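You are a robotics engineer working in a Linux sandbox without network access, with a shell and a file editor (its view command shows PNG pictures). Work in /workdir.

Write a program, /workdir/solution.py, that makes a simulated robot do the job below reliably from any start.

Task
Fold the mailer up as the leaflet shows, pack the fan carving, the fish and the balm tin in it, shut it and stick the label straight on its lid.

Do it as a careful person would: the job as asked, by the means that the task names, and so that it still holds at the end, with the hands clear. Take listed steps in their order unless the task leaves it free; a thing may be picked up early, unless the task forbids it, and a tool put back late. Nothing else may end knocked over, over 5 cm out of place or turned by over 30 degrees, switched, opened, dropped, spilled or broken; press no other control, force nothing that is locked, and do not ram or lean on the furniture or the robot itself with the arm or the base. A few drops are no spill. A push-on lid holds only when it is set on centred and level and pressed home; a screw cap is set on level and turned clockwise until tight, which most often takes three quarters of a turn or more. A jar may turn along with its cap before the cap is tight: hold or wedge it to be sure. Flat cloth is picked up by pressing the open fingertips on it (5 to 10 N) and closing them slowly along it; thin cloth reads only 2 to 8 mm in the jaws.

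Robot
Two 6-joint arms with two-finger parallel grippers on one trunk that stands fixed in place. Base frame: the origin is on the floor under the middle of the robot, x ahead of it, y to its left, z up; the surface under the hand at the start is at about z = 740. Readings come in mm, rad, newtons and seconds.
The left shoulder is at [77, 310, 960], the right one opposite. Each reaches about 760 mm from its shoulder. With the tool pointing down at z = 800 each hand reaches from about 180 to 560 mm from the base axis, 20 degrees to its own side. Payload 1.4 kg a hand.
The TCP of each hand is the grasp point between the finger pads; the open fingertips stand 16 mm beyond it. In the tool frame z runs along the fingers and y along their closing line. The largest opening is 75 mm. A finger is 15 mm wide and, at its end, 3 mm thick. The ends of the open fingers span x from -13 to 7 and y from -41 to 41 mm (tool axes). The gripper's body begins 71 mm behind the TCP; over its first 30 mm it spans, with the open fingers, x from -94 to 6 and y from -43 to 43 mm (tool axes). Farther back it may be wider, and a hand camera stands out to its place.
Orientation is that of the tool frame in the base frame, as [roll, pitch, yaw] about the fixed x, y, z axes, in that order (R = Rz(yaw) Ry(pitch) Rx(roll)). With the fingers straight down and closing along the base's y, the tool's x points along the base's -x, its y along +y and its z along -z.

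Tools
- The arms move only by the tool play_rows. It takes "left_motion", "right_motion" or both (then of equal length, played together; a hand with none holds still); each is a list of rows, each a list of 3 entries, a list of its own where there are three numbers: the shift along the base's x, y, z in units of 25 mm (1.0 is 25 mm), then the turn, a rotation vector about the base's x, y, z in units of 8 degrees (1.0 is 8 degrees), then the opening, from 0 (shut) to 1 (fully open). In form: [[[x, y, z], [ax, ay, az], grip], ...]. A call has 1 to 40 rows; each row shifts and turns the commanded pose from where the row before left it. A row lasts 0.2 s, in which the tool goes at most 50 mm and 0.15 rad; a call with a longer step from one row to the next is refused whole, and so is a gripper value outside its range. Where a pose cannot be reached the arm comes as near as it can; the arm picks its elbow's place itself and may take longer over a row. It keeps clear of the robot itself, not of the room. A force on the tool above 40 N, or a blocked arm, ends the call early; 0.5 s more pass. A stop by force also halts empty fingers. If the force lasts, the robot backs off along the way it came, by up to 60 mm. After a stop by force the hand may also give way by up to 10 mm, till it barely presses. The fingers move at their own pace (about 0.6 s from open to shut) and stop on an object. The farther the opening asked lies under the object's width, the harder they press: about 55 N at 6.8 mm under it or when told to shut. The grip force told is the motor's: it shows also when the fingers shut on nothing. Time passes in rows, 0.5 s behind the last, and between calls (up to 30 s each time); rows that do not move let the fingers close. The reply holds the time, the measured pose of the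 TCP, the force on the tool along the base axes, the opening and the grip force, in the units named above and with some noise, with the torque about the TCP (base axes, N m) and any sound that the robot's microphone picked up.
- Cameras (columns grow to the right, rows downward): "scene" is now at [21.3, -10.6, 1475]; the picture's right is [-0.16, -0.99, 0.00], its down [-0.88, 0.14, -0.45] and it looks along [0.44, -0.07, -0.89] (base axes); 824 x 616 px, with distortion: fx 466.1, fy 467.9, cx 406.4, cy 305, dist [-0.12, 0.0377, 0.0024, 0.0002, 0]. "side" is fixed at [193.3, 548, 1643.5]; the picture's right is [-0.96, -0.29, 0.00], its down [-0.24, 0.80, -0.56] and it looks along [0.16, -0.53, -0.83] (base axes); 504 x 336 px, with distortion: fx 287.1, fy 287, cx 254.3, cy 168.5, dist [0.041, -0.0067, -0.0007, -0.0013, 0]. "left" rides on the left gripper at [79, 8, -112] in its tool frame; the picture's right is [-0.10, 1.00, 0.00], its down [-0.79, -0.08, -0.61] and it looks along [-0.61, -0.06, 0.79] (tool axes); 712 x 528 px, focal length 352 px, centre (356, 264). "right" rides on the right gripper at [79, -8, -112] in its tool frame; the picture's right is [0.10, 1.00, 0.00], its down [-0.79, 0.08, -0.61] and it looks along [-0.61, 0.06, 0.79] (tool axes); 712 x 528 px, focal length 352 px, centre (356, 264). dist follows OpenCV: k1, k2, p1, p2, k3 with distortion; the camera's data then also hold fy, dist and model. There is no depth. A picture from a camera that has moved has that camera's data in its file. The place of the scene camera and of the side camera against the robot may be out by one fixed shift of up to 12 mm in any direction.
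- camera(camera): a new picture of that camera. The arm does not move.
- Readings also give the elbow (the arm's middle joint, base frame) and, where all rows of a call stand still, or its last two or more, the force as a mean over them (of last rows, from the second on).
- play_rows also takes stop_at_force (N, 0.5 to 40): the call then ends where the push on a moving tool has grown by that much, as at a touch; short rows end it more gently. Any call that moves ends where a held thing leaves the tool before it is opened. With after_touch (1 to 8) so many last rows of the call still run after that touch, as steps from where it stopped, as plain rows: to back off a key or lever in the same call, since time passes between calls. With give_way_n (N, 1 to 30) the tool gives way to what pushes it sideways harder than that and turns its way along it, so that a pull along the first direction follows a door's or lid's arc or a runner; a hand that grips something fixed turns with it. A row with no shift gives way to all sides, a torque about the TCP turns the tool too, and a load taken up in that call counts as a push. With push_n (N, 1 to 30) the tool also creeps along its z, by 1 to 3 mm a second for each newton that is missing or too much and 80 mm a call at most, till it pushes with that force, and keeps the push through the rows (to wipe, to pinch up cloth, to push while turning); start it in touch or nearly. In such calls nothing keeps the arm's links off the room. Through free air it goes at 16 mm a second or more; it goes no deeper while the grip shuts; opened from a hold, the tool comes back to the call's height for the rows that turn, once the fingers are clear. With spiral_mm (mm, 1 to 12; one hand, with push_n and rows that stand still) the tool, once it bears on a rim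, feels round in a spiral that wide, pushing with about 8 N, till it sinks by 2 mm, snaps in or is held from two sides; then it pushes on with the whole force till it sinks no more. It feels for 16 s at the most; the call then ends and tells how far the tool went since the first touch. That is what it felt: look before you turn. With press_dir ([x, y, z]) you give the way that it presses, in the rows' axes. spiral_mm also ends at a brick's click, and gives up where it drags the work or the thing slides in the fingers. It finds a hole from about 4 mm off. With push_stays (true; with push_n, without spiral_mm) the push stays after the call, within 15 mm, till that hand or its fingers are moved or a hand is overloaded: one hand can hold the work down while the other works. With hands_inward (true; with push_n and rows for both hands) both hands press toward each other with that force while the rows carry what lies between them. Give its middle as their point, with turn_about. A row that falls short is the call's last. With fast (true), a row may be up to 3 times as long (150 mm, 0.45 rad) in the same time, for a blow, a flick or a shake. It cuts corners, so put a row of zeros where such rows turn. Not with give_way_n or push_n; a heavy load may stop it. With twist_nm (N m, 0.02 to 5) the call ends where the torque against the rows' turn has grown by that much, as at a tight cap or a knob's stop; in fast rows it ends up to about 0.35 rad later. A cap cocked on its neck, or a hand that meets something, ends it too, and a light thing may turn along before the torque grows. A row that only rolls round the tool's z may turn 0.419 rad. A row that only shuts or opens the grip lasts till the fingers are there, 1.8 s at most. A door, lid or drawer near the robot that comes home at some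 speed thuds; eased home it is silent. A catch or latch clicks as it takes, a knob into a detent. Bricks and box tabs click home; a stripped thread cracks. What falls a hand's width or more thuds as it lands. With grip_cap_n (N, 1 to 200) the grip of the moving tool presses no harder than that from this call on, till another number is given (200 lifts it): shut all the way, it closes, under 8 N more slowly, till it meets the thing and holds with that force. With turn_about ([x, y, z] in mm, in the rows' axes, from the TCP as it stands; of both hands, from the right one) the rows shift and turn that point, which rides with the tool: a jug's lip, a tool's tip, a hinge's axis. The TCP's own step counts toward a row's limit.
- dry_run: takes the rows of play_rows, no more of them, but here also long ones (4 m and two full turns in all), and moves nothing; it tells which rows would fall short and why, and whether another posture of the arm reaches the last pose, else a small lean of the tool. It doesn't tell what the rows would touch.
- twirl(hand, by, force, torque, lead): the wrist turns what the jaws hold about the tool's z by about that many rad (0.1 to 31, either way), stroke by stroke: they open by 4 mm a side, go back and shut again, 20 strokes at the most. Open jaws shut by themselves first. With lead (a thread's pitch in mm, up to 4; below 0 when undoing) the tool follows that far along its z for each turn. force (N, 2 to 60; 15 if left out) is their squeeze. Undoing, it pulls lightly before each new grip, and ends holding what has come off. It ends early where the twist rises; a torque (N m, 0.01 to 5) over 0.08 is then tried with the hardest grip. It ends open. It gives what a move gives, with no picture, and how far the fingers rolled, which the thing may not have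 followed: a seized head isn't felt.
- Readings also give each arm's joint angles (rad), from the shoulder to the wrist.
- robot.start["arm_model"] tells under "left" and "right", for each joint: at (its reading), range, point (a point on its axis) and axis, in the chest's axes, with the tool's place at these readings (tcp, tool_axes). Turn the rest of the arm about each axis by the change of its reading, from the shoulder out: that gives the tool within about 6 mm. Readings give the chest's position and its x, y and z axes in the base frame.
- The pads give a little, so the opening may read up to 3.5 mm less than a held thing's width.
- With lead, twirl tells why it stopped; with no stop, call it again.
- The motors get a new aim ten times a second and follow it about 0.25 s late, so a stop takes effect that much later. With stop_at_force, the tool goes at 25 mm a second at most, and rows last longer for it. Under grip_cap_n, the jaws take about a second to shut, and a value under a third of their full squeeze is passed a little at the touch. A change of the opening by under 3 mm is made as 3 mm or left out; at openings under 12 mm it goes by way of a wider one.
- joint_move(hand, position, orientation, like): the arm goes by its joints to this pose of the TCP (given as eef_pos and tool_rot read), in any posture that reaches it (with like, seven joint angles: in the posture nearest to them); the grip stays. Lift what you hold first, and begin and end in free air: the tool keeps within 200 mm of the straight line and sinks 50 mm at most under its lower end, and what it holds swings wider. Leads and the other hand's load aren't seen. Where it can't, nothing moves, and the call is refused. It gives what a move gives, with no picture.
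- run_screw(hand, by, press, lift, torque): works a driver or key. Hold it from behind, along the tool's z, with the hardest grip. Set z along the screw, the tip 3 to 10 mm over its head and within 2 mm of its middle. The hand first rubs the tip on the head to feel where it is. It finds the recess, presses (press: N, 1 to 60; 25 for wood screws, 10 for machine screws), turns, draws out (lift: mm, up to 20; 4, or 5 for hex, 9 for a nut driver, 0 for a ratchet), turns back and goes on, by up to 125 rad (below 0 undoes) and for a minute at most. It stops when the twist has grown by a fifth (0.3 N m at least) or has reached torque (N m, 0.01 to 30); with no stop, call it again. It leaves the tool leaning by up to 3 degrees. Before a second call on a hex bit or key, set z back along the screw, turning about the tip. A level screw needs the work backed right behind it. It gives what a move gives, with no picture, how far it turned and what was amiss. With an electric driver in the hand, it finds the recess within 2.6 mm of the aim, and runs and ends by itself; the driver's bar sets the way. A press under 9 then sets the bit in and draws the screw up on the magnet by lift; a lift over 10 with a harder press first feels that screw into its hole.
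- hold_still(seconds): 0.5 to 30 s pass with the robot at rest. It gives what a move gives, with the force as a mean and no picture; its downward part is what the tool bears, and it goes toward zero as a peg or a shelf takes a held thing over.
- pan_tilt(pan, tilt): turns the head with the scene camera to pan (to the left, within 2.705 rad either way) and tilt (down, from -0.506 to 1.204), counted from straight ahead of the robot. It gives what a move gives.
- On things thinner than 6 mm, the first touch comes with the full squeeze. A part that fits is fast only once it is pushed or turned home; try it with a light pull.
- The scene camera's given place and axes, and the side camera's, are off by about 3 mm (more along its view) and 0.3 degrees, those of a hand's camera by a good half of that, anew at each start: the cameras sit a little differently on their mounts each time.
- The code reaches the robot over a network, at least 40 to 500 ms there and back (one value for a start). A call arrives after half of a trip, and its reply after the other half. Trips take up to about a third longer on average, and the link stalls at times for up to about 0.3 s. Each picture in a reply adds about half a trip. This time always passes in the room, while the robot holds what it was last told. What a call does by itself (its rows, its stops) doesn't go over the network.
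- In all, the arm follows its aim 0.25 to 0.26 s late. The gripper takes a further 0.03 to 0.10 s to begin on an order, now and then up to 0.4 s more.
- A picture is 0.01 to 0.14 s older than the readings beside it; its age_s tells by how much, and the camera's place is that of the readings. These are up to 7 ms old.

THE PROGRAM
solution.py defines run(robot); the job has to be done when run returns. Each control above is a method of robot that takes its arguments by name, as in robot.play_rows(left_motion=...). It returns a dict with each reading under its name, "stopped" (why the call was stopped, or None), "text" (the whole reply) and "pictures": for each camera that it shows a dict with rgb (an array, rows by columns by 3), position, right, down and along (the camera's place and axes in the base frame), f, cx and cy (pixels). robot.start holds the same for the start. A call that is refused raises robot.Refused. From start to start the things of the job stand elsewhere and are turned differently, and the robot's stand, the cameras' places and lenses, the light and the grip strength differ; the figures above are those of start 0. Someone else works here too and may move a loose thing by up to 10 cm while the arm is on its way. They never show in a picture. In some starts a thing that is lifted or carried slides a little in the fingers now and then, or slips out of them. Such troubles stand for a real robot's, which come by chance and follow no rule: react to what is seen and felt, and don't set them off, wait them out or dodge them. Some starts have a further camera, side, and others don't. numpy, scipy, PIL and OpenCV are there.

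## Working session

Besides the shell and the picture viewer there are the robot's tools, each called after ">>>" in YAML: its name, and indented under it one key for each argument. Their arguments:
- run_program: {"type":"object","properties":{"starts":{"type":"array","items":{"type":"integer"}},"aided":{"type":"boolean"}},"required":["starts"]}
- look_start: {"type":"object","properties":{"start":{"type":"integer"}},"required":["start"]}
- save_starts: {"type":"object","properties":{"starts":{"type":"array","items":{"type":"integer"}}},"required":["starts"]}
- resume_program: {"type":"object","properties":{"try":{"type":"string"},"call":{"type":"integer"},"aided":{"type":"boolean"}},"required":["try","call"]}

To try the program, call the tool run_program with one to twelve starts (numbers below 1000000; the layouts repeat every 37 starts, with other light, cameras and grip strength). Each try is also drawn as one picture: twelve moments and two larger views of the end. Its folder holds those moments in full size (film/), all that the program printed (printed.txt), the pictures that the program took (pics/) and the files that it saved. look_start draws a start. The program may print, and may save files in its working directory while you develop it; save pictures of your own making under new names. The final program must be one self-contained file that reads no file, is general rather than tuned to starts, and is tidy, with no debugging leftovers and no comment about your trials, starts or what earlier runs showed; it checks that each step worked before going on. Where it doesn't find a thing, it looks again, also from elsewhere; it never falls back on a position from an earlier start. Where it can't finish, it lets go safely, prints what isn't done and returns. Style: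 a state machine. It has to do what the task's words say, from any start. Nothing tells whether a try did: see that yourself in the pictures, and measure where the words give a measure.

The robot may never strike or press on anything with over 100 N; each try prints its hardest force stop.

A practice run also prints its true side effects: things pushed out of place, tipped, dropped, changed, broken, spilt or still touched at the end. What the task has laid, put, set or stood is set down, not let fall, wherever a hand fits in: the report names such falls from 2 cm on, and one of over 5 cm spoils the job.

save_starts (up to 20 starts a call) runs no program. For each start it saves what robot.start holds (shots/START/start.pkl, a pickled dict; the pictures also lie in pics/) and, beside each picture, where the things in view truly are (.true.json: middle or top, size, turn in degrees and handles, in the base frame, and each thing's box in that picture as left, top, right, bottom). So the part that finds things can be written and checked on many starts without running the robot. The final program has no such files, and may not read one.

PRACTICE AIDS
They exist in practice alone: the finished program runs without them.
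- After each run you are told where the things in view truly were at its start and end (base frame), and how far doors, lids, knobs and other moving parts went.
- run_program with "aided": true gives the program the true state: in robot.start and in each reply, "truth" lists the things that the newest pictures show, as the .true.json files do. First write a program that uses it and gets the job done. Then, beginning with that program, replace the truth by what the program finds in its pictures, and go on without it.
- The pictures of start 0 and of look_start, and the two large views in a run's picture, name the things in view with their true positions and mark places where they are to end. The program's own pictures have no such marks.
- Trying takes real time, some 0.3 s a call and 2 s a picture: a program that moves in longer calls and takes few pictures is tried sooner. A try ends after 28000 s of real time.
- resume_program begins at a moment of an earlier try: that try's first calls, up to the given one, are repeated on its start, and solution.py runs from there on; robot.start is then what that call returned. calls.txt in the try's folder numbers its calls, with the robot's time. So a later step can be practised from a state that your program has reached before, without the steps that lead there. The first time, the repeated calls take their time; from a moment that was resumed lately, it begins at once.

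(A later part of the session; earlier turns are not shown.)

>>> run_program:
  starts: [45,11,14,53,60,61,67,10,52,57,70,49]
  aided: true

```text
start 45: the program ran to its end; ended at 1141 s after 831 calls; force stops 0; side effects: none; picture: runs/086_start45/film.png
truly, at the start (base frame, mm): mailer middle [290.0, -20.0, 741.0], turned -90.0 degrees; fan carving middle [503.0, 315.0, 757.0], turned -90.0 degrees; mailer inside top [294.0, -20.0, 743.0], turned -90.0 degrees; fish middle [423.0, 316.0, 757.0], turned -90.0 degrees; balm tin middle [343.0, 314.0, 757.0], turned -90.0 degrees; label middle [409.0, -338.0, 815.0], turned -89.0 degrees; mailer front wall middle [192.0, -20.0, 741.0], turned to 0.0 degrees (shut 90.0, open 0.0); mailer back wall middle [388.0, -20.0, 741.0], turned to -0.0 degrees (shut 90.0, open 0.0); mailer right outer wall middle [290.0, -155.0, 741.0], turned to 0.0 degrees (shut 90.0, open 0.0); mailer left outer wall middle [290.0, 115.0, 741.0], turned to 0.0 degrees (shut 90.0, open 0.0); mailer right front ear middle [193.0, -143.0, 741.0], turned to -0.0 degrees (shut 90.0, open 0.0); mailer left front ear middle [193.0, 103.0, 741.0], turned to -0.0 degrees (shut 90.0, open 0.0); yellow duster middle [258.0, 466.0, 758.0], its own corners [[168.0, 504.0, 741.0], [149.0, 459.0, 741.0], [348.0, 465.0, 741.0], [298.0, 535.0, 743.0]], 31% lying open; mailer right back ear middle [387.0, -142.0, 741.0], turned to 0.0 degrees (shut 90.0, open 0.0); mailer left back ear middle [387.0, 103.0, 741.0], turned to 0.0 degrees (shut 90.0, open 0.0); mailer right wall top middle [290.0, -195.0, 741.0], turned to 0.0 degrees (shut 90.0, open 0.0)
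truly, at the end (base frame, mm): mailer middle [350.0, 8.0, 741.0], turned -88.0 degrees; fan carving middle [364.0, -32.0, 751.0], turned -17.0 degrees; mailer inside top [354.0, 8.0, 743.0], turned -88.0 degrees; balm tin middle [346.0, 59.0, 751.0], turned -89.0 degrees; label middle [348.0, -11.0, 814.0], turned -88.0 degrees; yellow duster middle [258.0, 466.0, 758.0], its own corners [[168.0, 504.0, 741.0], [149.0, 459.0, 741.0], [348.0, 465.0, 741.0], [298.0, 535.0, 743.0]], 31% lying open; label feeder middle [447.0, -337.0, 777.0], turned -89.0 degrees; blue duster middle [483.0, 474.0, 755.0], its own corners [[460.0, 467.0, 746.0], [415.0, 442.0, 741.0], [594.0, 446.0, 741.0], [590.0, 570.0, 741.0]], 35% lying open; order board middle [423.0, 315.0, 744.0], turned -90.0 degrees; green t-shirt middle [608.0, -509.0, 784.0], its own corners (two of the hem, then the upper outer ends) [[600.0, -416.0, 743.0], [627.0, -520.0, 742.0], [479.0, -429.0, 752.0], [667.0, -441.0, 741.0]], the middle of its top edge [576.0, -620.0, 744.0], 12% lying open; mailer left wall top middle [348.0, 103.0, 815.0], turned to 82.2 degrees (shut 90.0, open 0.0); mailer left outer wall middle [347.0, 107.0, 778.0], turned to 89.7 degrees (shut 90.0, open 0.0); mailer left front ear middle [313.0, 102.0, 777.0], turned to 89.6 degrees (shut 90.0, open 0.0); mailer left inner wall middle [348.0, 100.0, 779.0], turned to 97.2 degrees (shut 90.0, open 0.0); mailer right wall top middle [353.0, -87.0, 815.0], turned to 88.8 degrees (shut 90.0, open 0.0); mailer left back ear middle [381.0, 104.0, 776.0], turned to 89.6 degrees (shut 90.0, open 0.0)
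truly, parts that move: mailer front wall turns from 90 (shut) to 0 (open) degrees: 0 at the start, 0 to 89.8 on the way, 89.4 at the end; mailer back wall turns from 90 (shut) to 0 (open) degrees: -0 at the start, -0 to 92.2 on the way, 90.7 at the end; mailer right outer wall turns from 90 (shut) to 0 (open) degrees: 0 at the start, 0 to 90.4 on the way, 89.6 at the end; mailer left outer wall turns from 90 (shut) to 0 (open) degrees: 0 at the start, 0 to 90.4 on the way, 89.7 at the end; mailer right front ear turns from 90 (shut) to 0 (open) degrees: -0 at the start, -0 to 172 on the way, 89.6 at the end; mailer left front ear turns from 90 (shut) to 0 (open) degrees: -0 at the start, -0 to 172 on the way, 89.6 at the end; mailer right back ear turns from 90 (shut) to 0 (open) degrees: 0 at the start, 0 to 172 on the way, 89.6 at the end; mailer left back ear turns from 90 (shut) to 0 (open) degrees: 0 at the start, 0 to 171.9 on the way, 89.6 at the end
The mailer is packed, shut and labelled.

start 11: the program ran to its end; ended at 740 s after 593 calls; force stops 1, the hardest at 42 N; side effects: none; picture: runs/086_start11/film.png
truly, at the start (base frame, mm): mailer middle [323.0, -17.0, 741.0], turned -86.0 degrees; fan carving middle [498.0, 306.0, 757.0], turned -95.0 degrees; mailer inside top [327.0, -17.0, 743.0], turned -86.0 degrees; fish middle [419.0, 314.0, 757.0], turned -95.0 degrees; balm tin middle [339.0, 320.0, 757.0], turned -95.0 degrees; label middle [414.0, -325.0, 815.0], turned -92.0 degrees; mailer front wall middle [225.0, -24.0, 741.0], turned to 0.0 degrees (shut 90.0, open 0.0); mailer right front ear middle [235.0, -146.0, 741.0], turned to -0.0 degrees (shut 90.0, open 0.0); mailer right outer wall middle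 [332.0, -152.0, 741.0], turned to 0.0 degrees (shut 90.0, open 0.0); yellow duster middle [258.0, 466.0, 758.0], its own corners [[168.0, 504.0, 741.0], [149.0, 459.0, 741.0], [348.0, 465.0, 741.0], [298.0, 535.0, 743.0]], 31% lying open; mailer right wall top middle [335.0, -192.0, 741.0], turned to 0.0 degrees (shut 90.0, open 0.0); mailer back wall middle [421.0, -11.0, 741.0], turned to -0.0 degrees (shut 90.0, open 0.0); mailer left front ear middle [218.0, 98.0, 741.0], turned to -0.0 degrees (shut 90.0, open 0.0); mailer right back ear middle [428.0, -133.0, 741.0], turned to 0.0 degrees (shut 90.0, open 0.0); mailer left outer wall middle [314.0, 117.0, 741.0], turned to 0.0 degrees (shut 90.0, open 0.0); mailer right inner wall middle [338.0, -231.0, 741.0], turned to 0.0 degrees (shut 90.0, open 0.0)
truly, at the end (base frame, mm): mailer middle [394.0, -81.0, 786.0], turned -91.0 degrees; fan carving middle [498.0, 306.0, 757.0], turned -95.0 degrees; mailer inside top [398.0, -81.0, 786.0], turned -91.0 degrees; fish middle [419.0, 314.0, 757.0], turned -95.0 degrees; balm tin middle [339.0, 320.0, 757.0], turned -95.0 degrees; label middle [414.0, -325.0, 815.0], turned -92.0 degrees; yellow duster middle [258.0, 466.0, 758.0], its own corners [[168.0, 504.0, 741.0], [149.0, 459.0, 741.0], [348.0, 465.0, 741.0], [298.0, 535.0, 743.0]], 31% lying open; mailer right inner wall middle [399.0, -280.0, 854.0], turned to 25.0 degrees (shut 90.0, open 0.0); mailer right wall top middle [393.0, -250.0, 830.0], turned to 2.1 degrees (shut 90.0, open 0.0); label feeder middle [452.0, -326.0, 777.0], turned -92.0 degrees; blue duster middle [483.0, 474.0, 755.0], its own corners [[460.0, 467.0, 746.0], [415.0, 442.0, 741.0], [594.0, 446.0, 741.0], [590.0, 570.0, 741.0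]], 35% lying open; order board middle [419.0, 313.0, 744.0], turned -95.0 degrees; mailer right outer wall middle [393.0, -211.0, 819.0], turned to 1.6 degrees (shut 90.0, open 0.0); mailer right front ear middle [352.0, -161.0, 871.0], turned to 82.6 degrees (shut 90.0, open 0.0); mailer right back ear middle [475.0, -169.0, 823.0], turned to 91.4 degrees (shut 90.0, open 0.0); green t-shirt middle [608.0, -509.0, 784.0], its own corners (two of the hem, then the upper outer ends) [[600.0, -416.0, 743.0], [627.0, -520.0, 742.0], [479.0, -429.0, 752.0], [667.0, -441.0, 741.0]], the middle of its top edge [576.0, -620.0, 744.0], 12% lying open
truly, parts that move: mailer front wall turns from 90 (shut) to 0 (open) degrees: 0 at the start, 0 to 91.4 on the way, 52.3 at the end; mailer right front ear turns from 90 (shut) to 0 (open) degrees: -0 at the start, -0 to 172 on the way, 82.6 at the end; mailer right outer wall turns from 90 (shut) to 0 (open) degrees: 0 at the start, 0 to 14.6 on the way, 1.6 at the end; mailer right wall top turns from 90 (shut) to 0 (open) degrees: 0 at the start, -1.3 to 14.8 on the way, 2.1 at the end; mailer back wall turns from 90 (shut) to 0 (open) degrees: -0 at the start, -0.1 to 90 on the way, 38.5 at the end; mailer left front ear turns from 90 (shut) to 0 (open) degrees: -0 at the start, -0 to 172 on the way, 80 at the end; mailer right back ear turns from 90 (shut) to 0 (open) degrees: 0 at the start, 0 to 172 on the way, 91.4 at the end; mailer left outer wall turns from 90 (shut) to 0 (open) degrees: 0 at the start, 0 to 90.9 on the way, 26.7 at the end
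Setback in lock_left_side: stopped in row 4 (left hand): the force on the tool passed its limit at 42 N (the readings are from after the stop); the commanded pose is now the measured one
Setback in raise_back: the back ear is not between the fingers
Setback in raise_back: the mailer is not in sight
Setback in recover: the mailer is not in sight

start 14: the program ran to its end; ended at 948 s after 649 calls; force stops 1, the hardest at 40 N; side effects: parcel left side is still touched; parcel left inner is still touched; picture: runs/086_start14/film.png
truly, at the start (base frame, mm): mailer middle [281.0, -20.0, 741.0], turned -86.0 degrees; fan carving middle [524.0, 304.0, 757.0], turned -94.0 degrees; mailer inside top [285.0, -19.0, 743.0], turned -86.0 degrees; fish middle [445.0, 310.0, 757.0], turned -94.0 degrees; balm tin middle [365.0, 315.0, 757.0], turned -94.0 degrees; label middle [411.0, -349.0, 815.0], turned -86.0 degrees; mailer left inner wall middle [264.0, 194.0, 741.0], turned to 0.0 degrees (shut 90.0, open 0.0); mailer left back ear middle [368.0, 110.0, 741.0], turned to 0.0 degrees (shut 90.0, open 0.0); mailer left wall top middle [267.0, 155.0, 741.0], turned to 0.0 degrees (shut 90.0, open 0.0); order board middle [445.0, 310.0, 744.0], turned -94.0 degrees; mailer left outer wall middle [270.0, 115.0, 741.0], turned to 0.0 degrees (shut 90.0, open 0.0); mailer right outer wall middle [292.0, -154.0, 741.0], turned to 0.0 degrees (shut 90.0, open 0.0); mailer left lid wing middle [466.0, 109.0, 741.0], turned to 0.0 degrees (shut 90.0, open 0.0); mailer right front ear middle [194.0, -150.0, 741.0], turned to -0.0 degrees (shut 90.0, open 0.0); mailer front wall middle [184.0, -27.0, 741.0], turned to 0.0 degrees (shut 90.0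, open 0.0); mailer right wall top middle [295.0, -194.0, 741.0], turned to 0.0 degrees (shut 90.0, open 0.0)
truly, at the end (base frame, mm): mailer middle [365.0, 70.0, 741.0], turned -91.0 degrees; fan carving middle [524.0, 304.0, 757.0], turned -94.0 degrees; mailer inside top [369.0, 70.0, 743.0], turned -91.0 degrees; fish middle [445.0, 310.0, 757.0], turned -94.0 degrees; balm tin middle [365.0, 315.0, 757.0], turned -94.0 degrees; label middle [411.0, -349.0, 815.0], turned -86.0 degrees; mailer left front ear middle [332.0, 165.0, 777.0], turned to 89.6 degrees (shut 90.0, open 0.0); mailer left wall top middle [366.0, 165.0, 815.0], turned to 83.6 degrees (shut 90.0, open 0.0); mailer left inner wall middle [366.0, 162.0, 779.0], turned to 96.7 degrees (shut 90.0, open 0.0); mailer left outer wall middle [366.0, 168.0, 778.0], turned to 89.9 degrees (shut 90.0, open 0.0); mailer left back ear middle [401.0, 165.0, 778.0], turned to 89.6 degrees (shut 90.0, open 0.0); mailer front wall middle [303.0, 71.0, 778.0], turned to 89.6 degrees (shut 90.0, open 0.0); mailer left lid wing middle [434.0, 184.0, 874.0], turned to 0.0 degrees (shut 90.0, open 0.0); mailer back wall middle [428.0, 69.0, 778.0], turned to 87.4 degrees (shut 90.0, open 0.0); mailer lid middle [433.0, 69.0, 874.0], turned to -0.5 degrees (shut 90.0, open 0.0); mailer right lid wing middle [432.0, -45.0, 874.0], turned to 0.0 degrees (shut 90.0, open 0.0)
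truly, parts that move: mailer left inner wall turns from 90 (shut) to 0 (open) degrees: 0 at the start, 0 to 137.1 on the way, 96.7 at the end; mailer left back ear turns from 90 (shut) to 0 (open) degrees: 0 at the start, 0 to 172 on the way, 89.6 at the end; mailer left wall top turns from 90 (shut) to 0 (open) degrees: 0 at the start, 0 to 87.8 on the way, 83.6 at the end; mailer left outer wall turns from 90 (shut) to 0 (open) degrees: 0 at the start, 0 to 90.4 on the way, 89.9 at the end; mailer right outer wall turns from 90 (shut) to 0 (open) degrees: 0 at the start, 0 to 2.7 on the way, 0.2 at the end; mailer left lid wing turns from 90 (shut) to 0 (open) degrees: 0 at the start, 0 to 0.1 on the way, 0 at the end; mailer right front ear turns from 90 (shut) to 0 (open) degrees: -0 at the start, -0 to 172 on the way, 88.6 at the end; mailer front wall turns from 90 (shut) to 0 (open) degrees: 0 at the start, 0 to 91.5 on the way, 89.6 at the end
Setback in crease_flaps: stopped in row 9 (left hand): the force on the tool passed its limit at 40 N (the readings are from after the stop); the commanded pose is now the measured one
Setback in lock_right_side: the right outer hinge does not stay folded
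Setback in lock_right_side: the right outer hinge does not stay folded
Setback in lock_right_side: the right outer hinge does not stay folded

start 53: the program ran to its end; ended at 1210 s after 914 calls; force stops 1, the hardest at 42 N; side effects: parcel right back ear is still touched; parcel right front ear is still touched; picture: runs/086_start53/film.png
truly, at the start (base frame, mm): mailer middle [290.0, -20.0, 741.0], turned -90.0 degrees; fan carving middle [500.0, 315.0, 757.0], turned -90.0 degrees; mailer inside top [294.0, -20.0, 743.0], turned -90.0 degrees; fish middle [420.0, 316.0, 757.0], turned -90.0 degrees; balm tin middle [340.0, 315.0, 757.0], turned -90.0 degrees; label middle [414.0, -314.0, 815.0], turned -84.0 degrees; mailer left inner wall middle [290.0, 194.0, 741.0], turned to 0.0 degrees (shut 90.0, open 0.0); mailer front wall middle [192.0, -20.0, 741.0], turned to 0.0 degrees (shut 90.0, open 0.0); mailer left wall top middle [290.0, 155.0, 741.0], turned to 0.0 degrees (shut 90.0, open 0.0); mailer left outer wall middle [290.0, 115.0, 741.0], turned to 0.0 degrees (shut 90.0, open 0.0); mailer back wall middle [388.0, -20.0, 741.0], turned to -0.0 degrees (shut 90.0, open 0.0); order board middle [420.0, 315.0, 744.0], turned -90.0 degrees; mailer right outer wall middle [290.0, -155.0, 741.0], turned to 0.0 degrees (shut 90.0, open 0.0); mailer right front ear middle [193.0, -143.0, 741.0], turned to -0.0 degrees (shut 90.0, open 0.0); mailer left front ear middle [193.0, 103.0, 741.0], turned to -0.0 degrees (shut 90.0, open 0.0); mailer left back ear middle [387.0, 103.0, 741.0], turned to 0.0 degrees (shut 90.0, open 0.0)
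truly, at the end (base frame, mm): mailer middle [389.0, 8.0, 741.0], turned -98.0 degrees; fan carving middle [500.0, 315.0, 757.0], turned -90.0 degrees; mailer inside top [393.0, 7.0, 743.0], turned -98.0 degrees; fish middle [420.0, 316.0, 757.0], turned -90.0 degrees; balm tin middle [340.0, 315.0, 757.0], turned -90.0 degrees; mailer right back ear middle [414.0, -94.0, 780.0], turned to 83.3 degrees (shut 90.0, open 0.0); mailer right outer wall middle [371.0, -126.0, 742.0], turned to 0.1 degrees (shut 90.0, open 0.0); mailer right front ear middle [333.0, -92.0, 780.0], turned to 63.3 degrees (shut 90.0, open 0.0); mailer right wall top middle [365.0, -165.0, 742.0], turned to -0.5 degrees (shut 90.0, open 0.0); mailer right lid wing middle [451.0, -116.0, 874.0], turned to 0.0 degrees (shut 90.0, open 0.0); mailer back wall middle [454.0, -1.0, 778.0], turned to 83.5 degrees (shut 90.0, open 0.0); mailer left inner wall middle [412.0, 169.0, 795.0], turned to 74.3 degrees (shut 90.0, open 0.0); mailer right inner wall middle [360.0, -200.0, 758.0], turned to 27.9 degrees (shut 90.0, open 0.0); mailer front wall middle [323.0, 17.0, 777.0], turned to 81.7 degrees (shut 90.0, open 0.0); mailer left wall top middle [413.0, 179.0, 759.0], turned to 24.1 degrees (shut 90.0, open 0.0); mailer left front ear middle [364.0, 107.0, 780.0], turned to 90.4 degrees (shut 90.0, open 0.0)
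truly, parts that move: mailer left inner wall turns from 90 (shut) to 0 (open) degrees: 0 at the start, 0 to 127.2 on the way, 74.3 at the end; mailer front wall turns from 90 (shut) to 0 (open) degrees: 0 at the start, 0 to 90.4 on the way, 81.7 at the end; mailer left wall top turns from 90 (shut) to 0 (open) degrees: 0 at the start, -1.6 to 53.8 on the way, 24.1 at the end; mailer left outer wall turns from 90 (shut) to 0 (open) degrees: 0 at the start, 0 to 91 on the way, 0.1 at the end; mailer back wall turns from 90 (shut) to 0 (open) degrees: -0 at the start, -0 to 88.6 on the way, 83.5 at the end; mailer right outer wall turns from 90 (shut) to 0 (open) degrees: 0 at the start, 0 to 14.2 on the way, 0.1 at the end; mailer right front ear turns from 90 (shut) to 0 (open) degrees: -0 at the start, -0 to 172 on the way, 63.3 at the end; mailer left front ear turns from 90 (shut) to 0 (open) degrees: -0 at the start, -0 to 172 on the way, 90.4 at the end
Setback in pin_ears: the front wall does not stand
Setback in lock_left_side: stopped in row 2 (left hand): the force on the tool passed its limit at 42 N (the readings are from after the stop); the commanded pose is now the measured one
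Setback in pin_ears: the mailer is not in sight
Setback in lock_left_side: the left side does not lock

start 60: the program ran to its end; ended at 904 s after 921 calls; force stops 0; side effects: none; picture: runs/086_start60/film.png
truly, at the start (base frame, mm): mailer middle [305.0, -23.0, 741.0], turned -93.0 degrees; fan carving middle [521.0, 282.0, 757.0], turned -100.0 degrees; mailer inside top [309.0, -23.0, 743.0], turned -93.0 degrees; fish middle [442.0, 296.0, 757.0], turned -100.0 degrees; balm tin middle [363.0, 309.0, 757.0], turned -100.0 degrees; label middle [410.0, -311.0, 815.0], turned -89.0 degrees; mailer right outer wall middle [298.0, -158.0, 741.0], turned to 0.0 degrees (shut 90.0, open 0.0); yellow duster middle [258.0, 466.0, 758.0], its own corners [[168.0, 504.0, 741.0], [149.0, 459.0, 741.0], [348.0, 465.0, 741.0], [298.0, 535.0, 743.0]], 31% lying open; mailer back wall middle [403.0, -28.0, 741.0], turned to -0.0 degrees (shut 90.0, open 0.0); mailer right back ear middle [395.0, -151.0, 741.0], turned to 0.0 degrees (shut 90.0, open 0.0); mailer right wall top middle [296.0, -198.0, 741.0], turned to 0.0 degrees (shut 90.0, open 0.0); mailer front wall middle [207.0, -18.0, 741.0], turned to 0.0 degrees (shut 90.0, open 0.0); mailer right front ear middle [202.0, -140.0, 741.0], turned to -0.0 degrees (shut 90.0, open 0.0); mailer right inner wall middle [294.0, -237.0, 741.0], turned to 0.0 degrees (shut 90.0, open 0.0); mailer left outer wall middle [312.0, 112.0, 741.0], turned to 0.0 degrees (shut 90.0, open 0.0); mailer lid middle [499.0, -33.0, 741.0], turned to -0.0 degrees (shut 90.0, open 0.0)
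truly, at the end (base frame, mm): mailer middle [354.0, 29.0, 741.0], turned -92.0 degrees; fan carving middle [356.0, -12.0, 751.0], turned -21.0 degrees; mailer inside top [358.0, 29.0, 743.0], turned -92.0 degrees; fish middle [356.0, 40.0, 751.0], turned -6.0 degrees; balm tin middle [360.0, 81.0, 751.0], turned -103.0 degrees; label middle [352.0, 6.0, 814.0], turned -92.0 degrees; yellow duster middle [258.0, 466.0, 758.0], its own corners [[168.0, 504.0, 741.0], [149.0, 459.0, 741.0], [348.0, 465.0, 741.0], [298.0, 535.0, 743.0]], 31% lying open; label feeder middle [448.0, -310.0, 777.0], turned -89.0 degrees; blue duster middle [484.0, 474.0, 755.0], its own corners [[460.0, 467.0, 746.0], [415.0, 442.0, 741.0], [594.0, 445.0, 741.0], [590.0, 570.0, 741.0]], 35% lying open; order board middle [442.0, 295.0, 744.0], turned -100.0 degrees; mailer left wall top middle [357.0, 124.0, 815.0], turned to 84.7 degrees (shut 90.0, open 0.0); green t-shirt middle [608.0, -510.0, 784.0], its own corners (two of the hem, then the upper outer ends) [[600.0, -416.0, 743.0], [627.0, -520.0, 742.0], [479.0, -429.0, 752.0], [667.0, -441.0, 741.0]], the middle of its top edge [576.0, -620.0, 744.0], 12% lying open; mailer left front ear middle [323.0, 125.0, 777.0], turned to 89.6 degrees (shut 90.0, open 0.0); mailer left outer wall middle [357.0, 127.0, 778.0], turned to 89.6 degrees (shut 90.0, open 0.0); mailer left inner wall middle [357.0, 120.0, 779.0], turned to 94.8 degrees (shut 90.0, open 0.0); mailer left lid wing middle [358.0, 113.0, 785.0], turned to 96.1 degrees (shut 90.0, open 0.0)
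truly, parts that move: mailer right outer wall turns from 90 (shut) to 0 (open) degrees: 0 at the start, 0 to 90.4 on the way, 89.6 at the end; mailer back wall turns from 90 (shut) to 0 (open) degrees: -0 at the start, -0 to 92.2 on the way, 90.7 at the end; mailer right back ear turns from 90 (shut) to 0 (open) degrees: 0 at the start, 0 to 172 on the way, 89.6 at the end; mailer right wall top turns from 90 (shut) to 0 (open) degrees: 0 at the start, -1.7 to 90.6 on the way, 88.8 at the end; mailer front wall turns from 90 (shut) to 0 (open) degrees: 0 at the start, 0 to 90.2 on the way, 89.4 at the end; mailer right front ear turns from 90 (shut) to 0 (open) degrees: -0 at the start, -0 to 172 on the way, 89.6 at the end; mailer right inner wall turns from 90 (shut) to 0 (open) degrees: 0 at the start, 0 to 139.1 on the way, 90.7 at the end; mailer left outer wall turns from 90 (shut) to 0 (open) degrees: 0 at the start, 0 to 90.4 on the way, 89.6 at the end
The mailer is packed, shut and labelled.

start 61: the program ran to its end; ended at 955 s after 862 calls; force stops 0; side effects: none; picture: runs/086_start61/film.png
truly, at the start (base frame, mm): mailer middle [291.0, -19.0, 741.0], turned -90.0 degrees; fan carving middle [500.0, 315.0, 757.0], turned -90.0 degrees; mailer inside top [295.0, -19.0, 743.0], turned -90.0 degrees; fish middle [420.0, 316.0, 757.0], turned -90.0 degrees; balm tin middle [340.0, 315.0, 757.0], turned -90.0 degrees; label middle [412.0, -336.0, 815.0], turned -88.0 degrees; mailer left inner wall middle [292.0, 195.0, 741.0], turned to 0.0 degrees (shut 90.0, open 0.0); mailer left wall top middle [292.0, 155.0, 741.0], turned to 0.0 degrees (shut 90.0, open 0.0); mailer left outer wall middle [292.0, 116.0, 741.0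], turned to 0.0 degrees (shut 90.0, open 0.0); order board middle [420.0, 315.0, 744.0], turned -90.0 degrees; mailer left back ear middle [388.0, 102.0, 741.0], turned to 0.0 degrees (shut 90.0, open 0.0); mailer front wall middle [193.0, -19.0, 741.0], turned to 0.0 degrees (shut 90.0, open 0.0); mailer left front ear middle [195.0, 104.0, 741.0], turned to -0.0 degrees (shut 90.0, open 0.0); mailer back wall middle [389.0, -20.0, 741.0], turned to -0.0 degrees (shut 90.0, open 0.0); mailer right outer wall middle [290.0, -154.0, 741.0], turned to 0.0 degrees (shut 90.0, open 0.0); mailer right front ear middle [193.0, -141.0, 741.0], turned to -0.0 degrees (shut 90.0, open 0.0)
truly, at the end (base frame, mm): mailer middle [361.0, 6.0, 741.0], turned -92.0 degrees; fan carving middle [366.0, -35.0, 751.0], turned -20.0 degrees; mailer inside top [365.0, 6.0, 743.0], turned -92.0 degrees; fish middle [363.0, 15.0, 751.0], turned -4.0 degrees; balm tin middle [365.0, 58.0, 751.0], turned -92.0 degrees; label middle [352.0, -13.0, 814.0], turned -92.0 degrees; yellow duster middle [258.0, 466.0, 758.0], its own corners [[168.0, 504.0, 741.0], [149.0, 459.0, 741.0], [348.0, 465.0, 741.0], [298.0, 535.0, 743.0]], 31% lying open; label feeder middle [450.0, -334.0, 777.0], turned -88.0 degrees; blue duster middle [483.0, 474.0, 755.0], its own corners [[460.0, 467.0, 746.0], [415.0, 442.0, 741.0], [594.0, 446.0, 741.0], [590.0, 570.0, 741.0]], 35% lying open; order board middle [420.0, 315.0, 744.0], turned -90.0 degrees; green t-shirt middle [608.0, -509.0, 784.0], its own corners (two of the hem, then the upper outer ends) [[600.0, -416.0, 743.0], [627.0, -520.0, 742.0], [479.0, -429.0, 752.0], [667.0, -441.0, 741.0]], the middle of its top edge [576.0, -620.0, 744.0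], 12% lying open; mailer left wall top middle [364.0, 101.0, 815.0], turned to 83.1 degrees (shut 90.0, open 0.0); mailer left front ear middle [330.0, 102.0, 777.0], turned to 89.6 degrees (shut 90.0, open 0.0); mailer left outer wall middle [364.0, 105.0, 778.0], turned to 89.7 degrees (shut 90.0, open 0.0); mailer right wall top middle [357.0, -89.0, 815.0], turned to 89.3 degrees (shut 90.0, open 0.0); mailer left inner wall middle [364.0, 97.0, 779.0], turned to 96.3 degrees (shut 90.0, open 0.0)
truly, parts that move: mailer left inner wall turns from 90 (shut) to 0 (open) degrees: 0 at the start, 0 to 138.5 on the way, 96.3 at the end; mailer left wall top turns from 90 (shut) to 0 (open) degrees: 0 at the start, 0 to 87.7 on the way, 83.1 at the end; mailer left outer wall turns from 90 (shut) to 0 (open) degrees: 0 at the start, -0.1 to 90.4 on the way, 89.7 at the end; mailer left back ear turns from 90 (shut) to 0 (open) degrees: 0 at the start, 0 to 172 on the way, 89.6 at the end; mailer front wall turns from 90 (shut) to 0 (open) degrees: 0 at the start, 0 to 91.1 on the way, 89.4 at the end; mailer left front ear turns from 90 (shut) to 0 (open) degrees: -0 at the start, -0 to 172 on the way, 89.6 at the end; mailer back wall turns from 90 (shut) to 0 (open) degrees: -0 at the start, -0 to 92.2 on the way, 90.7 at the end; mailer right outer wall turns from 90 (shut) to 0 (open) degrees: 0 at the start, 0 to 90.4 on the way, 89.6 at the end
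The mailer is packed, shut and labelled.

start 67: the program ran to its end; ended at 1123 s after 967 calls; force stops 1, the hardest at 41 N; side effects: parcel right front ear is still touched; parcel right back ear is still touched; picture: runs/086_start67/film.png
truly, at the start (base frame, mm): mailer middle [265.0, -17.0, 741.0], turned -92.0 degrees; fan carving middle [500.0, 315.0, 757.0], turned -90.0 degrees; mailer inside top [269.0, -17.0, 743.0], turned -92.0 degrees; fish middle [420.0, 316.0, 757.0], turned -90.0 degrees; balm tin middle [340.0, 315.0, 757.0], turned -90.0 degrees; label middle [412.0, -335.0, 815.0], turned -90.0 degrees; mailer back wall middle [363.0, -19.0, 741.0], turned to -0.0 degrees (shut 90.0, open 0.0); mailer right outer wall middle [261.0, -152.0, 741.0], turned to 0.0 degrees (shut 90.0, open 0.0); mailer front wall middle [167.0, -14.0, 741.0], turned to 0.0 degrees (shut 90.0, open 0.0); mailer right back ear middle [358.0, -142.0, 741.0], turned to 0.0 degrees (shut 90.0, open 0.0); mailer right front ear middle [165.0, -137.0, 741.0], turned to -0.0 degrees (shut 90.0, open 0.0); mailer right wall top middle [260.0, -192.0, 741.0], turned to 0.0 degrees (shut 90.0, open 0.0); mailer left inner wall middle [271.0, 197.0, 741.0], turned to 0.0 degrees (shut 90.0, open 0.0); mailer left outer wall middle [268.0, 118.0, 741.0], turned to 0.0 degrees (shut 90.0, open 0.0); mailer left wall top middle [269.0, 158.0, 741.0], turned to 0.0 degrees (shut 90.0, open 0.0); mailer left back ear middle [365.0, 103.0, 741.0], turned to 0.0 degrees (shut 90.0, open 0.0)
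truly, at the end (base frame, mm): mailer middle [383.0, 4.0, 742.0], turned -88.0 degrees; fan carving middle [500.0, 315.0, 757.0], turned -90.0 degrees; mailer inside top [387.0, 4.0, 743.0], turned -88.0 degrees; fish middle [420.0, 316.0, 757.0], turned -90.0 degrees; balm tin middle [340.0, 315.0, 757.0], turned -90.0 degrees; label middle [412.0, -335.0, 815.0], turned -90.0 degrees; mailer right back ear middle [429.0, -90.0, 782.0], turned to 91.0 degrees (shut 90.0, open 0.0); mailer right front ear middle [352.0, -88.0, 776.0], turned to 99.3 degrees (shut 90.0, open 0.0); mailer right outer wall middle [386.0, -131.0, 742.0], turned to 0.6 degrees (shut 90.0, open 0.0); mailer right wall top middle [388.0, -171.0, 742.0], turned to 1.3 degrees (shut 90.0, open 0.0); mailer left inner wall middle [378.0, 168.0, 801.0], turned to 71.3 degrees (shut 90.0, open 0.0); mailer back wall middle [453.0, 5.0, 777.0], turned to 75.7 degrees (shut 90.0, open 0.0); mailer right lid wing middle [480.0, -108.0, 870.0], turned to 0.0 degrees (shut 90.0, open 0.0); mailer right inner wall middle [388.0, -205.0, 762.0], turned to 30.6 degrees (shut 90.0, open 0.0); mailer front wall middle [322.0, 2.0, 778.0], turned to 91.9 degrees (shut 90.0, open 0.0); mailer left wall top middle [378.0, 175.0, 765.0], turned to 16.8 degrees (shut 90.0, open 0.0)
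truly, parts that move: mailer back wall turns from 90 (shut) to 0 (open) degrees: -0 at the start, -0 to 88.6 on the way, 75.7 at the end; mailer right outer wall turns from 90 (shut) to 0 (open) degrees: 0 at the start, 0 to 11.1 on the way, 0.6 at the end; mailer front wall turns from 90 (shut) to 0 (open) degrees: 0 at the start, 0 to 91.9 on the way, 91.9 at the end; mailer right back ear turns from 90 (shut) to 0 (open) degrees: 0 at the start, 0 to 172 on the way, 91 at the end; mailer right front ear turns from 90 (shut) to 0 (open) degrees: -0 at the start, -0 to 171.8 on the way, 99.3 at the end; mailer right wall top turns from 90 (shut) to 0 (open) degrees: 0 at the start, 0 to 14.3 on the way, 1.3 at the end; mailer left inner wall turns from 90 (shut) to 0 (open) degrees: 0 at the start, 0 to 134.8 on the way, 71.3 at the end; mailer left outer wall turns from 90 (shut) to 0 (open) degrees: 0 at the start, -0.4 to 90.7 on the way, 16.7 at the end
Setback in lock_left_side: stopped in row 15 (left hand): the force on the tool passed its limit at 41 N (the readings are from after the stop); the commanded pose is now the measured one
Setback in lock_left_side: the left side does not lock
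Setback in lock_left_side: the left side does not lock
Setback in lock_left_side: the left side does not lock

start 10: the program ran to its end; ended at 1008 s after 897 calls; force stops 0; side effects: none; picture: runs/086_start10/film.png
truly, at the start (base frame, mm): mailer middle [351.0, -17.0, 741.0], turned -112.0 degrees; fan carving middle [574.0, 319.0, 757.0], turned -90.0 degrees; mailer inside top [355.0, -18.0, 743.0], turned -112.0 degrees; fish middle [494.0, 320.0, 757.0], turned -90.0 degrees; balm tin middle [414.0, 319.0, 757.0], turned -90.0 degrees; label middle [460.0, -306.0, 815.0], turned -95.0 degrees; mailer right front ear middle [216.0, -94.0, 741.0], turned to -0.0 degrees (shut 90.0, open 0.0); mailer right outer wall middle [301.0, -142.0, 741.0], turned to 0.0 degrees (shut 90.0, open 0.0); mailer front wall middle [261.0, 20.0, 741.0], turned to 0.0 degrees (shut 90.0, open 0.0); yellow duster middle [308.0, 466.0, 758.0], its own corners [[218.0, 504.0, 741.0], [199.0, 459.0, 741.0], [398.0, 465.0, 741.0], [348.0, 535.0, 743.0]], 31% lying open; mailer right wall top middle [286.0, -179.0, 741.0], turned to 0.0 degrees (shut 90.0, open 0.0); mailer right inner wall middle [271.0, -215.0, 741.0], turned to 0.0 degrees (shut 90.0, open 0.0); mailer right back ear middle [395.0, -167.0, 741.0], turned to 0.0 degrees (shut 90.0, open 0.0); mailer back wall middle [442.0, -54.0, 741.0], turned to -0.0 degrees (shut 90.0, open 0.0); mailer left front ear middle [308.0, 133.0, 741.0], turned to -0.0 degrees (shut 90.0, open 0.0); mailer left outer wall middle [402.0, 108.0, 741.0], turned to 0.0 degrees (shut 90.0, open 0.0)
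truly, at the end (base frame, mm): mailer middle [361.0, 9.0, 741.0], turned -89.0 degrees; fan carving middle [373.0, -32.0, 751.0], turned -17.0 degrees; mailer inside top [365.0, 9.0, 743.0], turned -89.0 degrees; fish middle [366.0, 19.0, 751.0], turned 1.0 degrees; balm tin middle [361.0, 60.0, 751.0], turned -89.0 degrees; label middle [360.0, -11.0, 814.0], turned -89.0 degrees; yellow duster middle [308.0, 466.0, 758.0], its own corners [[218.0, 504.0, 741.0], [199.0, 459.0, 741.0], [398.0, 465.0, 741.0], [348.0, 535.0, 743.0]], 31% lying open; label feeder middle [498.0, -310.0, 777.0], turned -95.0 degrees; blue duster middle [534.0, 474.0, 755.0], its own corners [[510.0, 467.0, 746.0], [465.0, 442.0, 741.0], [644.0, 445.0, 741.0], [640.0, 570.0, 741.0]], 35% lying open; order board middle [494.0, 319.0, 744.0], turned -90.0 degrees; mailer left wall top middle [359.0, 104.0, 815.0], turned to 84.6 degrees (shut 90.0, open 0.0); mailer left outer wall middle [359.0, 107.0, 778.0], turned to 89.7 degrees (shut 90.0, open 0.0); mailer left front ear middle [325.0, 103.0, 777.0], turned to 89.6 degrees (shut 90.0, open 0.0); mailer left inner wall middle [359.0, 100.0, 779.0], turned to 94.8 degrees (shut 90.0, open 0.0); mailer left back ear middle [393.0, 104.0, 776.0], turned to 89.6 degrees (shut 90.0, open 0.0); mailer left lid wing middle [361.0, 92.0, 785.0], turned to 97.4 degrees (shut 90.0, open 0.0)
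truly, parts that move: mailer right front ear turns from 90 (shut) to 0 (open) degrees: -0 at the start, -0 to 172 on the way, 89.6 at the end; mailer right outer wall turns from 90 (shut) to 0 (open) degrees: 0 at the start, 0 to 90.4 on the way, 89.6 at the end; mailer front wall turns from 90 (shut) to 0 (open) degrees: 0 at the start, 0 to 91.1 on the way, 89.4 at the end; mailer right wall top turns from 90 (shut) to 0 (open) degrees: 0 at the start, 0 to 89 on the way, 87.2 at the end; mailer right inner wall turns from 90 (shut) to 0 (open) degrees: 0 at the start, 0 to 137.5 on the way, 92.3 at the end; mailer right back ear turns from 90 (shut) to 0 (open) degrees: 0 at the start, 0 to 171.5 on the way, 89.6 at the end; mailer back wall turns from 90 (shut) to 0 (open) degrees: -0 at the start, -0 to 92.2 on the way, 90.7 at the end; mailer left front ear turns from 90 (shut) to 0 (open) degrees: -0 at the start, -0 to 172 on the way, 89.6 at the end
The mailer is packed, shut and labelled.

start 52: the program ran to its end; ended at 1095 s after 863 calls; force stops 0; side effects: none; picture: runs/086_start52/film.png
truly, at the start (base frame, mm): mailer middle [365.0, -67.0, 741.0], turned -85.0 degrees; fan carving middle [550.0, 265.0, 757.0], turned -90.0 degrees; mailer inside top [369.0, -67.0, 743.0], turned -85.0 degrees; fish middle [470.0, 266.0, 757.0], turned -90.0 degrees; balm tin middle [390.0, 265.0, 757.0], turned -90.0 degrees; label middle [465.0, -369.0, 815.0], turned -75.0 degrees; mailer left inner wall middle [345.0, 146.0, 741.0], turned to 0.0 degrees (shut 90.0, open 0.0); mailer left wall top middle [349.0, 107.0, 741.0], turned to 0.0 degrees (shut 90.0, open 0.0); mailer left outer wall middle [353.0, 67.0, 741.0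], turned to 0.0 degrees (shut 90.0, open 0.0); mailer front wall middle [268.0, -76.0, 741.0], turned to 0.0 degrees (shut 90.0, open 0.0); mailer left back ear middle [450.0, 64.0, 741.0], turned to 0.0 degrees (shut 90.0, open 0.0); order board middle [470.0, 265.0, 744.0], turned -90.0 degrees; mailer left front ear middle [258.0, 46.0, 741.0], turned to -0.0 degrees (shut 90.0, open 0.0); mailer right front ear middle [280.0, -198.0, 741.0], turned to -0.0 degrees (shut 90.0, open 0.0); mailer left lid wing middle [548.0, 65.0, 741.0], turned to 0.0 degrees (shut 90.0, open 0.0); mailer right outer wall middle [378.0, -201.0, 741.0], turned to 0.0 degrees (shut 90.0, open 0.0)
truly, at the end (base frame, mm): mailer middle [354.0, -4.0, 741.0], turned -90.0 degrees; fan carving middle [360.0, -42.0, 751.0], turned -18.0 degrees; mailer inside top [358.0, -4.0, 743.0], turned -90.0 degrees; fish middle [355.0, 6.0, 751.0], turned -5.0 degrees; balm tin middle [358.0, 48.0, 751.0], turned -89.0 degrees; label middle [349.0, -25.0, 814.0], turned -89.0 degrees; yellow duster middle [308.0, 416.0, 758.0], its own corners [[218.0, 454.0, 741.0], [199.0, 409.0, 741.0], [398.0, 415.0, 741.0], [348.0, 485.0, 743.0]], 31% lying open; label feeder middle [502.0, -359.0, 777.0], turned -75.0 degrees; blue duster middle [533.0, 424.0, 755.0], its own corners [[510.0, 417.0, 746.0], [465.0, 392.0, 741.0], [644.0, 396.0, 741.0], [640.0, 520.0, 741.0]], 35% lying open; order board middle [470.0, 265.0, 744.0], turned -90.0 degrees; mailer right wall top middle [353.0, -99.0, 815.0], turned to 82.8 degrees (shut 90.0, open 0.0); mailer right front ear middle [319.0, -99.0, 777.0], turned to 89.6 degrees (shut 90.0, open 0.0); mailer right outer wall middle [353.0, -103.0, 778.0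], turned to 89.7 degrees (shut 90.0, open 0.0); mailer left wall top middle [354.0, 91.0, 815.0], turned to 84.9 degrees (shut 90.0, open 0.0); mailer right inner wall middle [353.0, -96.0, 779.0], turned to 96.6 degrees (shut 90.0, open 0.0); mailer right back ear middle [387.0, -99.0, 776.0], turned to 89.6 degrees (shut 90.0, open 0.0)
truly, parts that move: mailer left inner wall turns from 90 (shut) to 0 (open) degrees: 0 at the start, 0 to 139.9 on the way, 94.5 at the end; mailer left wall top turns from 90 (shut) to 0 (open) degrees: 0 at the start, -0.4 to 90.3 on the way, 84.9 at the end; mailer left outer wall turns from 90 (shut) to 0 (open) degrees: 0 at the start, -0.1 to 90.4 on the way, 89.6 at the end; mailer front wall turns from 90 (shut) to 0 (open) degrees: 0 at the start, 0 to 91.1 on the way, 89.5 at the end; mailer left back ear turns from 90 (shut) to 0 (open) degrees: 0 at the start, 0 to 172 on the way, 89.6 at the end; mailer left front ear turns from 90 (shut) to 0 (open) degrees: -0 at the start, -0 to 172 on the way, 89.6 at the end; mailer right front ear turns from 90 (shut) to 0 (open) degrees: -0 at the start, -0 to 172 on the way, 89.6 at the end; mailer left lid wing turns from 90 (shut) to 0 (open) degrees: 0 at the start, 0 to 172 on the way, 98.1 at the end
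The mailer is packed, shut and labelled.

start 57: the program ran to its end; ended at 971 s after 898 calls; force stops 0; side effects: none; picture: runs/086_start57/film.png
truly, at the start (base frame, mm): mailer middle [320.0, -172.0, 741.0], turned -90.0 degrees; fan carving middle [550.0, 165.0, 757.0], turned -90.0 degrees; mailer inside top [324.0, -172.0, 743.0], turned -90.0 degrees; fish middle [470.0, 166.0, 757.0], turned -90.0 degrees; balm tin middle [390.0, 165.0, 757.0], turned -90.0 degrees; label middle [463.0, -490.0, 815.0], turned -98.0 degrees; mailer right outer wall middle [321.0, -307.0, 741.0], turned to 0.0 degrees (shut 90.0, open 0.0); yellow duster middle [308.0, 316.0, 758.0], its own corners [[218.0, 354.0, 741.0], [199.0, 309.0, 741.0], [398.0, 315.0, 741.0], [348.0, 385.0, 743.0]], 31% lying open; mailer right front ear middle [224.0, -295.0, 741.0], turned to -0.0 degrees (shut 90.0, open 0.0); mailer right wall top middle [321.0, -347.0, 741.0], turned to 0.0 degrees (shut 90.0, open 0.0); mailer front wall middle [222.0, -172.0, 741.0], turned to 0.0 degrees (shut 90.0, open 0.0); mailer right back ear middle [417.0, -294.0, 741.0], turned to 0.0 degrees (shut 90.0, open 0.0); mailer back wall middle [418.0, -171.0, 741.0], turned to -0.0 degrees (shut 90.0, open 0.0); mailer right inner wall middle [321.0, -386.0, 741.0], turned to 0.0 degrees (shut 90.0, open 0.0); mailer left outer wall middle [319.0, -37.0, 741.0], turned to 0.0 degrees (shut 90.0, open 0.0); mailer right lid wing middle [515.0, -285.0, 741.0], turned to 0.0 degrees (shut 90.0, open 0.0)
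truly, at the end (base frame, mm): mailer middle [356.0, -39.0, 741.0], turned -93.0 degrees; mailer inside top [360.0, -39.0, 743.0], turned -93.0 degrees; balm tin middle [361.0, 13.0, 751.0], turned -93.0 degrees; label middle [352.0, -58.0, 814.0], turned -92.0 degrees; yellow duster middle [308.0, 316.0, 758.0], its own corners [[218.0, 354.0, 741.0], [199.0, 309.0, 741.0], [398.0, 315.0, 741.0], [348.0, 385.0, 743.0]], 31% lying open; label feeder middle [501.0, -495.0, 777.0], turned -98.0 degrees; blue duster middle [534.0, 324.0, 755.0], its own corners [[510.0, 317.0, 746.0], [465.0, 292.0, 741.0], [644.0, 295.0, 741.0], [640.0, 420.0, 741.0]], 35% lying open; mailer right wall top middle [352.0, -134.0, 815.0], turned to 86.8 degrees (shut 90.0, open 0.0); mailer right outer wall middle [351.0, -137.0, 778.0], turned to 89.6 degrees (shut 90.0, open 0.0); mailer right front ear middle [318.0, -132.0, 777.0], turned to 89.6 degrees (shut 90.0, open 0.0); mailer right inner wall middle [352.0, -130.0, 779.0], turned to 92.6 degrees (shut 90.0, open 0.0); mailer right back ear middle [385.0, -135.0, 776.0], turned to 89.6 degrees (shut 90.0, open 0.0); mailer right lid wing middle [354.0, -120.0, 786.0], turned to 103.1 degrees (shut 90.0, open 0.0); order board middle [470.0, 165.0, 744.0], turned -90.0 degrees; mailer left wall top middle [360.0, 56.0, 815.0], turned to 84.9 degrees (shut 90.0, open 0.0); mailer left front ear middle [326.0, 58.0, 777.0], turned to 89.6 degrees (shut 90.0, open 0.0)
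truly, parts that move: mailer right outer wall turns from 90 (shut) to 0 (open) degrees: 0 at the start, -0.1 to 90.4 on the way, 89.6 at the end; mailer right front ear turns from 90 (shut) to 0 (open) degrees: -0 at the start, -0 to 172 on the way, 89.6 at the end; mailer right wall top turns from 90 (shut) to 0 (open) degrees: 0 at the start, -0.1 to 88.6 on the way, 86.8 at the end; mailer front wall turns from 90 (shut) to 0 (open) degrees: 0 at the start, 0 to 90 on the way, 89.4 at the end; mailer right back ear turns from 90 (shut) to 0 (open) degrees: 0 at the start, 0 to 172 on the way, 89.6 at the end; mailer back wall turns from 90 (shut) to 0 (open) degrees: -0 at the start, -0 to 92.2 on the way, 90.7 at the end; mailer right inner wall turns from 90 (shut) to 0 (open) degrees: 0 at the start, 0 to 140.5 on the way, 92.6 at the end; mailer left outer wall turns from 90 (shut) to 0 (open) degrees: 0 at the start, 0 to 90.4 on the way, 89.6 at the end
The mailer is packed, shut and labelled.

start 70: the program ran to its end; ended at 972 s after 957 calls; force stops 0; side effects: none; picture: runs/086_start70/film.png
truly, at the start (base frame, mm): mailer middle [353.0, -117.0, 741.0], turned -98.0 degrees; fan carving middle [550.0, 215.0, 757.0], turned -90.0 degrees; mailer inside top [357.0, -118.0, 743.0], turned -98.0 degrees; fish middle [470.0, 216.0, 757.0], turned -90.0 degrees; balm tin middle [390.0, 215.0, 757.0], turned -90.0 degrees; label middle [463.0, -435.0, 815.0], turned -78.0 degrees; yellow duster middle [308.0, 366.0, 758.0], its own corners [[218.0, 404.0, 741.0], [199.0, 359.0, 741.0], [398.0, 365.0, 741.0], [348.0, 435.0, 743.0]], 31% lying open; mailer right outer wall middle [334.0, -251.0, 741.0], turned to 0.0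 degrees (shut 90.0, open 0.0); mailer right back ear middle [432.0, -252.0, 741.0], turned to 0.0 degrees (shut 90.0, open 0.0); mailer back wall middle [451.0, -131.0, 741.0], turned to -0.0 degrees (shut 90.0, open 0.0); mailer right wall top middle [329.0, -290.0, 741.0], turned to 0.0 degrees (shut 90.0, open 0.0); mailer right front ear middle [240.0, -225.0, 741.0], turned to -0.0 degrees (shut 90.0, open 0.0); mailer front wall middle [257.0, -103.0, 741.0], turned to 0.0 degrees (shut 90.0, open 0.0); mailer right inner wall middle [323.0, -329.0, 741.0], turned to 0.0 degrees (shut 90.0, open 0.0); mailer right lid wing middle [530.0, -258.0, 741.0], turned to 0.0 degrees (shut 90.0, open 0.0); mailer lid middle [546.0, -145.0, 741.0], turned to -0.0 degrees (shut 90.0, open 0.0)
truly, at the end (base frame, mm): mailer middle [352.0, -47.0, 741.0], turned -92.0 degrees; fan carving middle [347.0, -86.0, 751.0], turned -20.0 degrees; mailer inside top [356.0, -47.0, 743.0], turned -92.0 degrees; fish middle [352.0, -37.0, 751.0], turned -4.0 degrees; balm tin middle [355.0, 4.0, 751.0], turned -92.0 degrees; label middle [347.0, -64.0, 814.0], turned -93.0 degrees; yellow duster middle [308.0, 366.0, 758.0], its own corners [[218.0, 404.0, 741.0], [199.0, 359.0, 741.0], [398.0, 365.0, 741.0], [348.0, 435.0, 743.0]], 31% lying open; label feeder middle [501.0, -427.0, 777.0], turned -78.0 degrees; blue duster middle [534.0, 374.0, 755.0], its own corners [[510.0, 367.0, 746.0], [465.0, 342.0, 741.0], [644.0, 345.0, 741.0], [640.0, 470.0, 741.0]], 35% lying open; mailer right wall top middle [348.0, -142.0, 815.0], turned to 90.0 degrees (shut 90.0, open 0.0); order board middle [470.0, 215.0, 744.0], turned -90.0 degrees; mailer right outer wall middle [348.0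, -146.0, 778.0], turned to 89.6 degrees (shut 90.0, open 0.0); mailer right front ear middle [314.0, -141.0, 777.0], turned to 89.6 degrees (shut 90.0, open 0.0); mailer right inner wall middle [348.0, -138.0, 779.0], turned to 89.4 degrees (shut 90.0, open 0.0); mailer right back ear middle [381.0, -143.0, 776.0], turned to 89.6 degrees (shut 90.0, open 0.0); mailer right lid wing middle [350.0, -128.0, 786.0], turned to 103.1 degrees (shut 90.0, open 0.0)
truly, parts that move: mailer right outer wall turns from 90 (shut) to 0 (open) degrees: 0 at the start, 0 to 90.4 on the way, 89.6 at the end; mailer right back ear turns from 90 (shut) to 0 (open) degrees: 0 at the start, 0 to 172 on the way, 89.6 at the end; mailer back wall turns from 90 (shut) to 0 (open) degrees: -0 at the start, -0 to 91 on the way, 90.7 at the end; mailer right wall top turns from 90 (shut) to 0 (open) degrees: 0 at the start, -1.7 to 91 on the way, 90 at the end; mailer right front ear turns from 90 (shut) to 0 (open) degrees: -0 at the start, -0 to 172 on the way, 89.6 at the end; mailer front wall turns from 90 (shut) to 0 (open) degrees: 0 at the start, 0 to 91.1 on the way, 89.4 at the end; mailer right inner wall turns from 90 (shut) to 0 (open) degrees: 0 at the start, 0 to 140.3 on the way, 89.4 at the end; mailer right lid wing turns from 90 (shut) to 0 (open) degrees: 0 at the start, 0 to 172 on the way, 103.1 at the end
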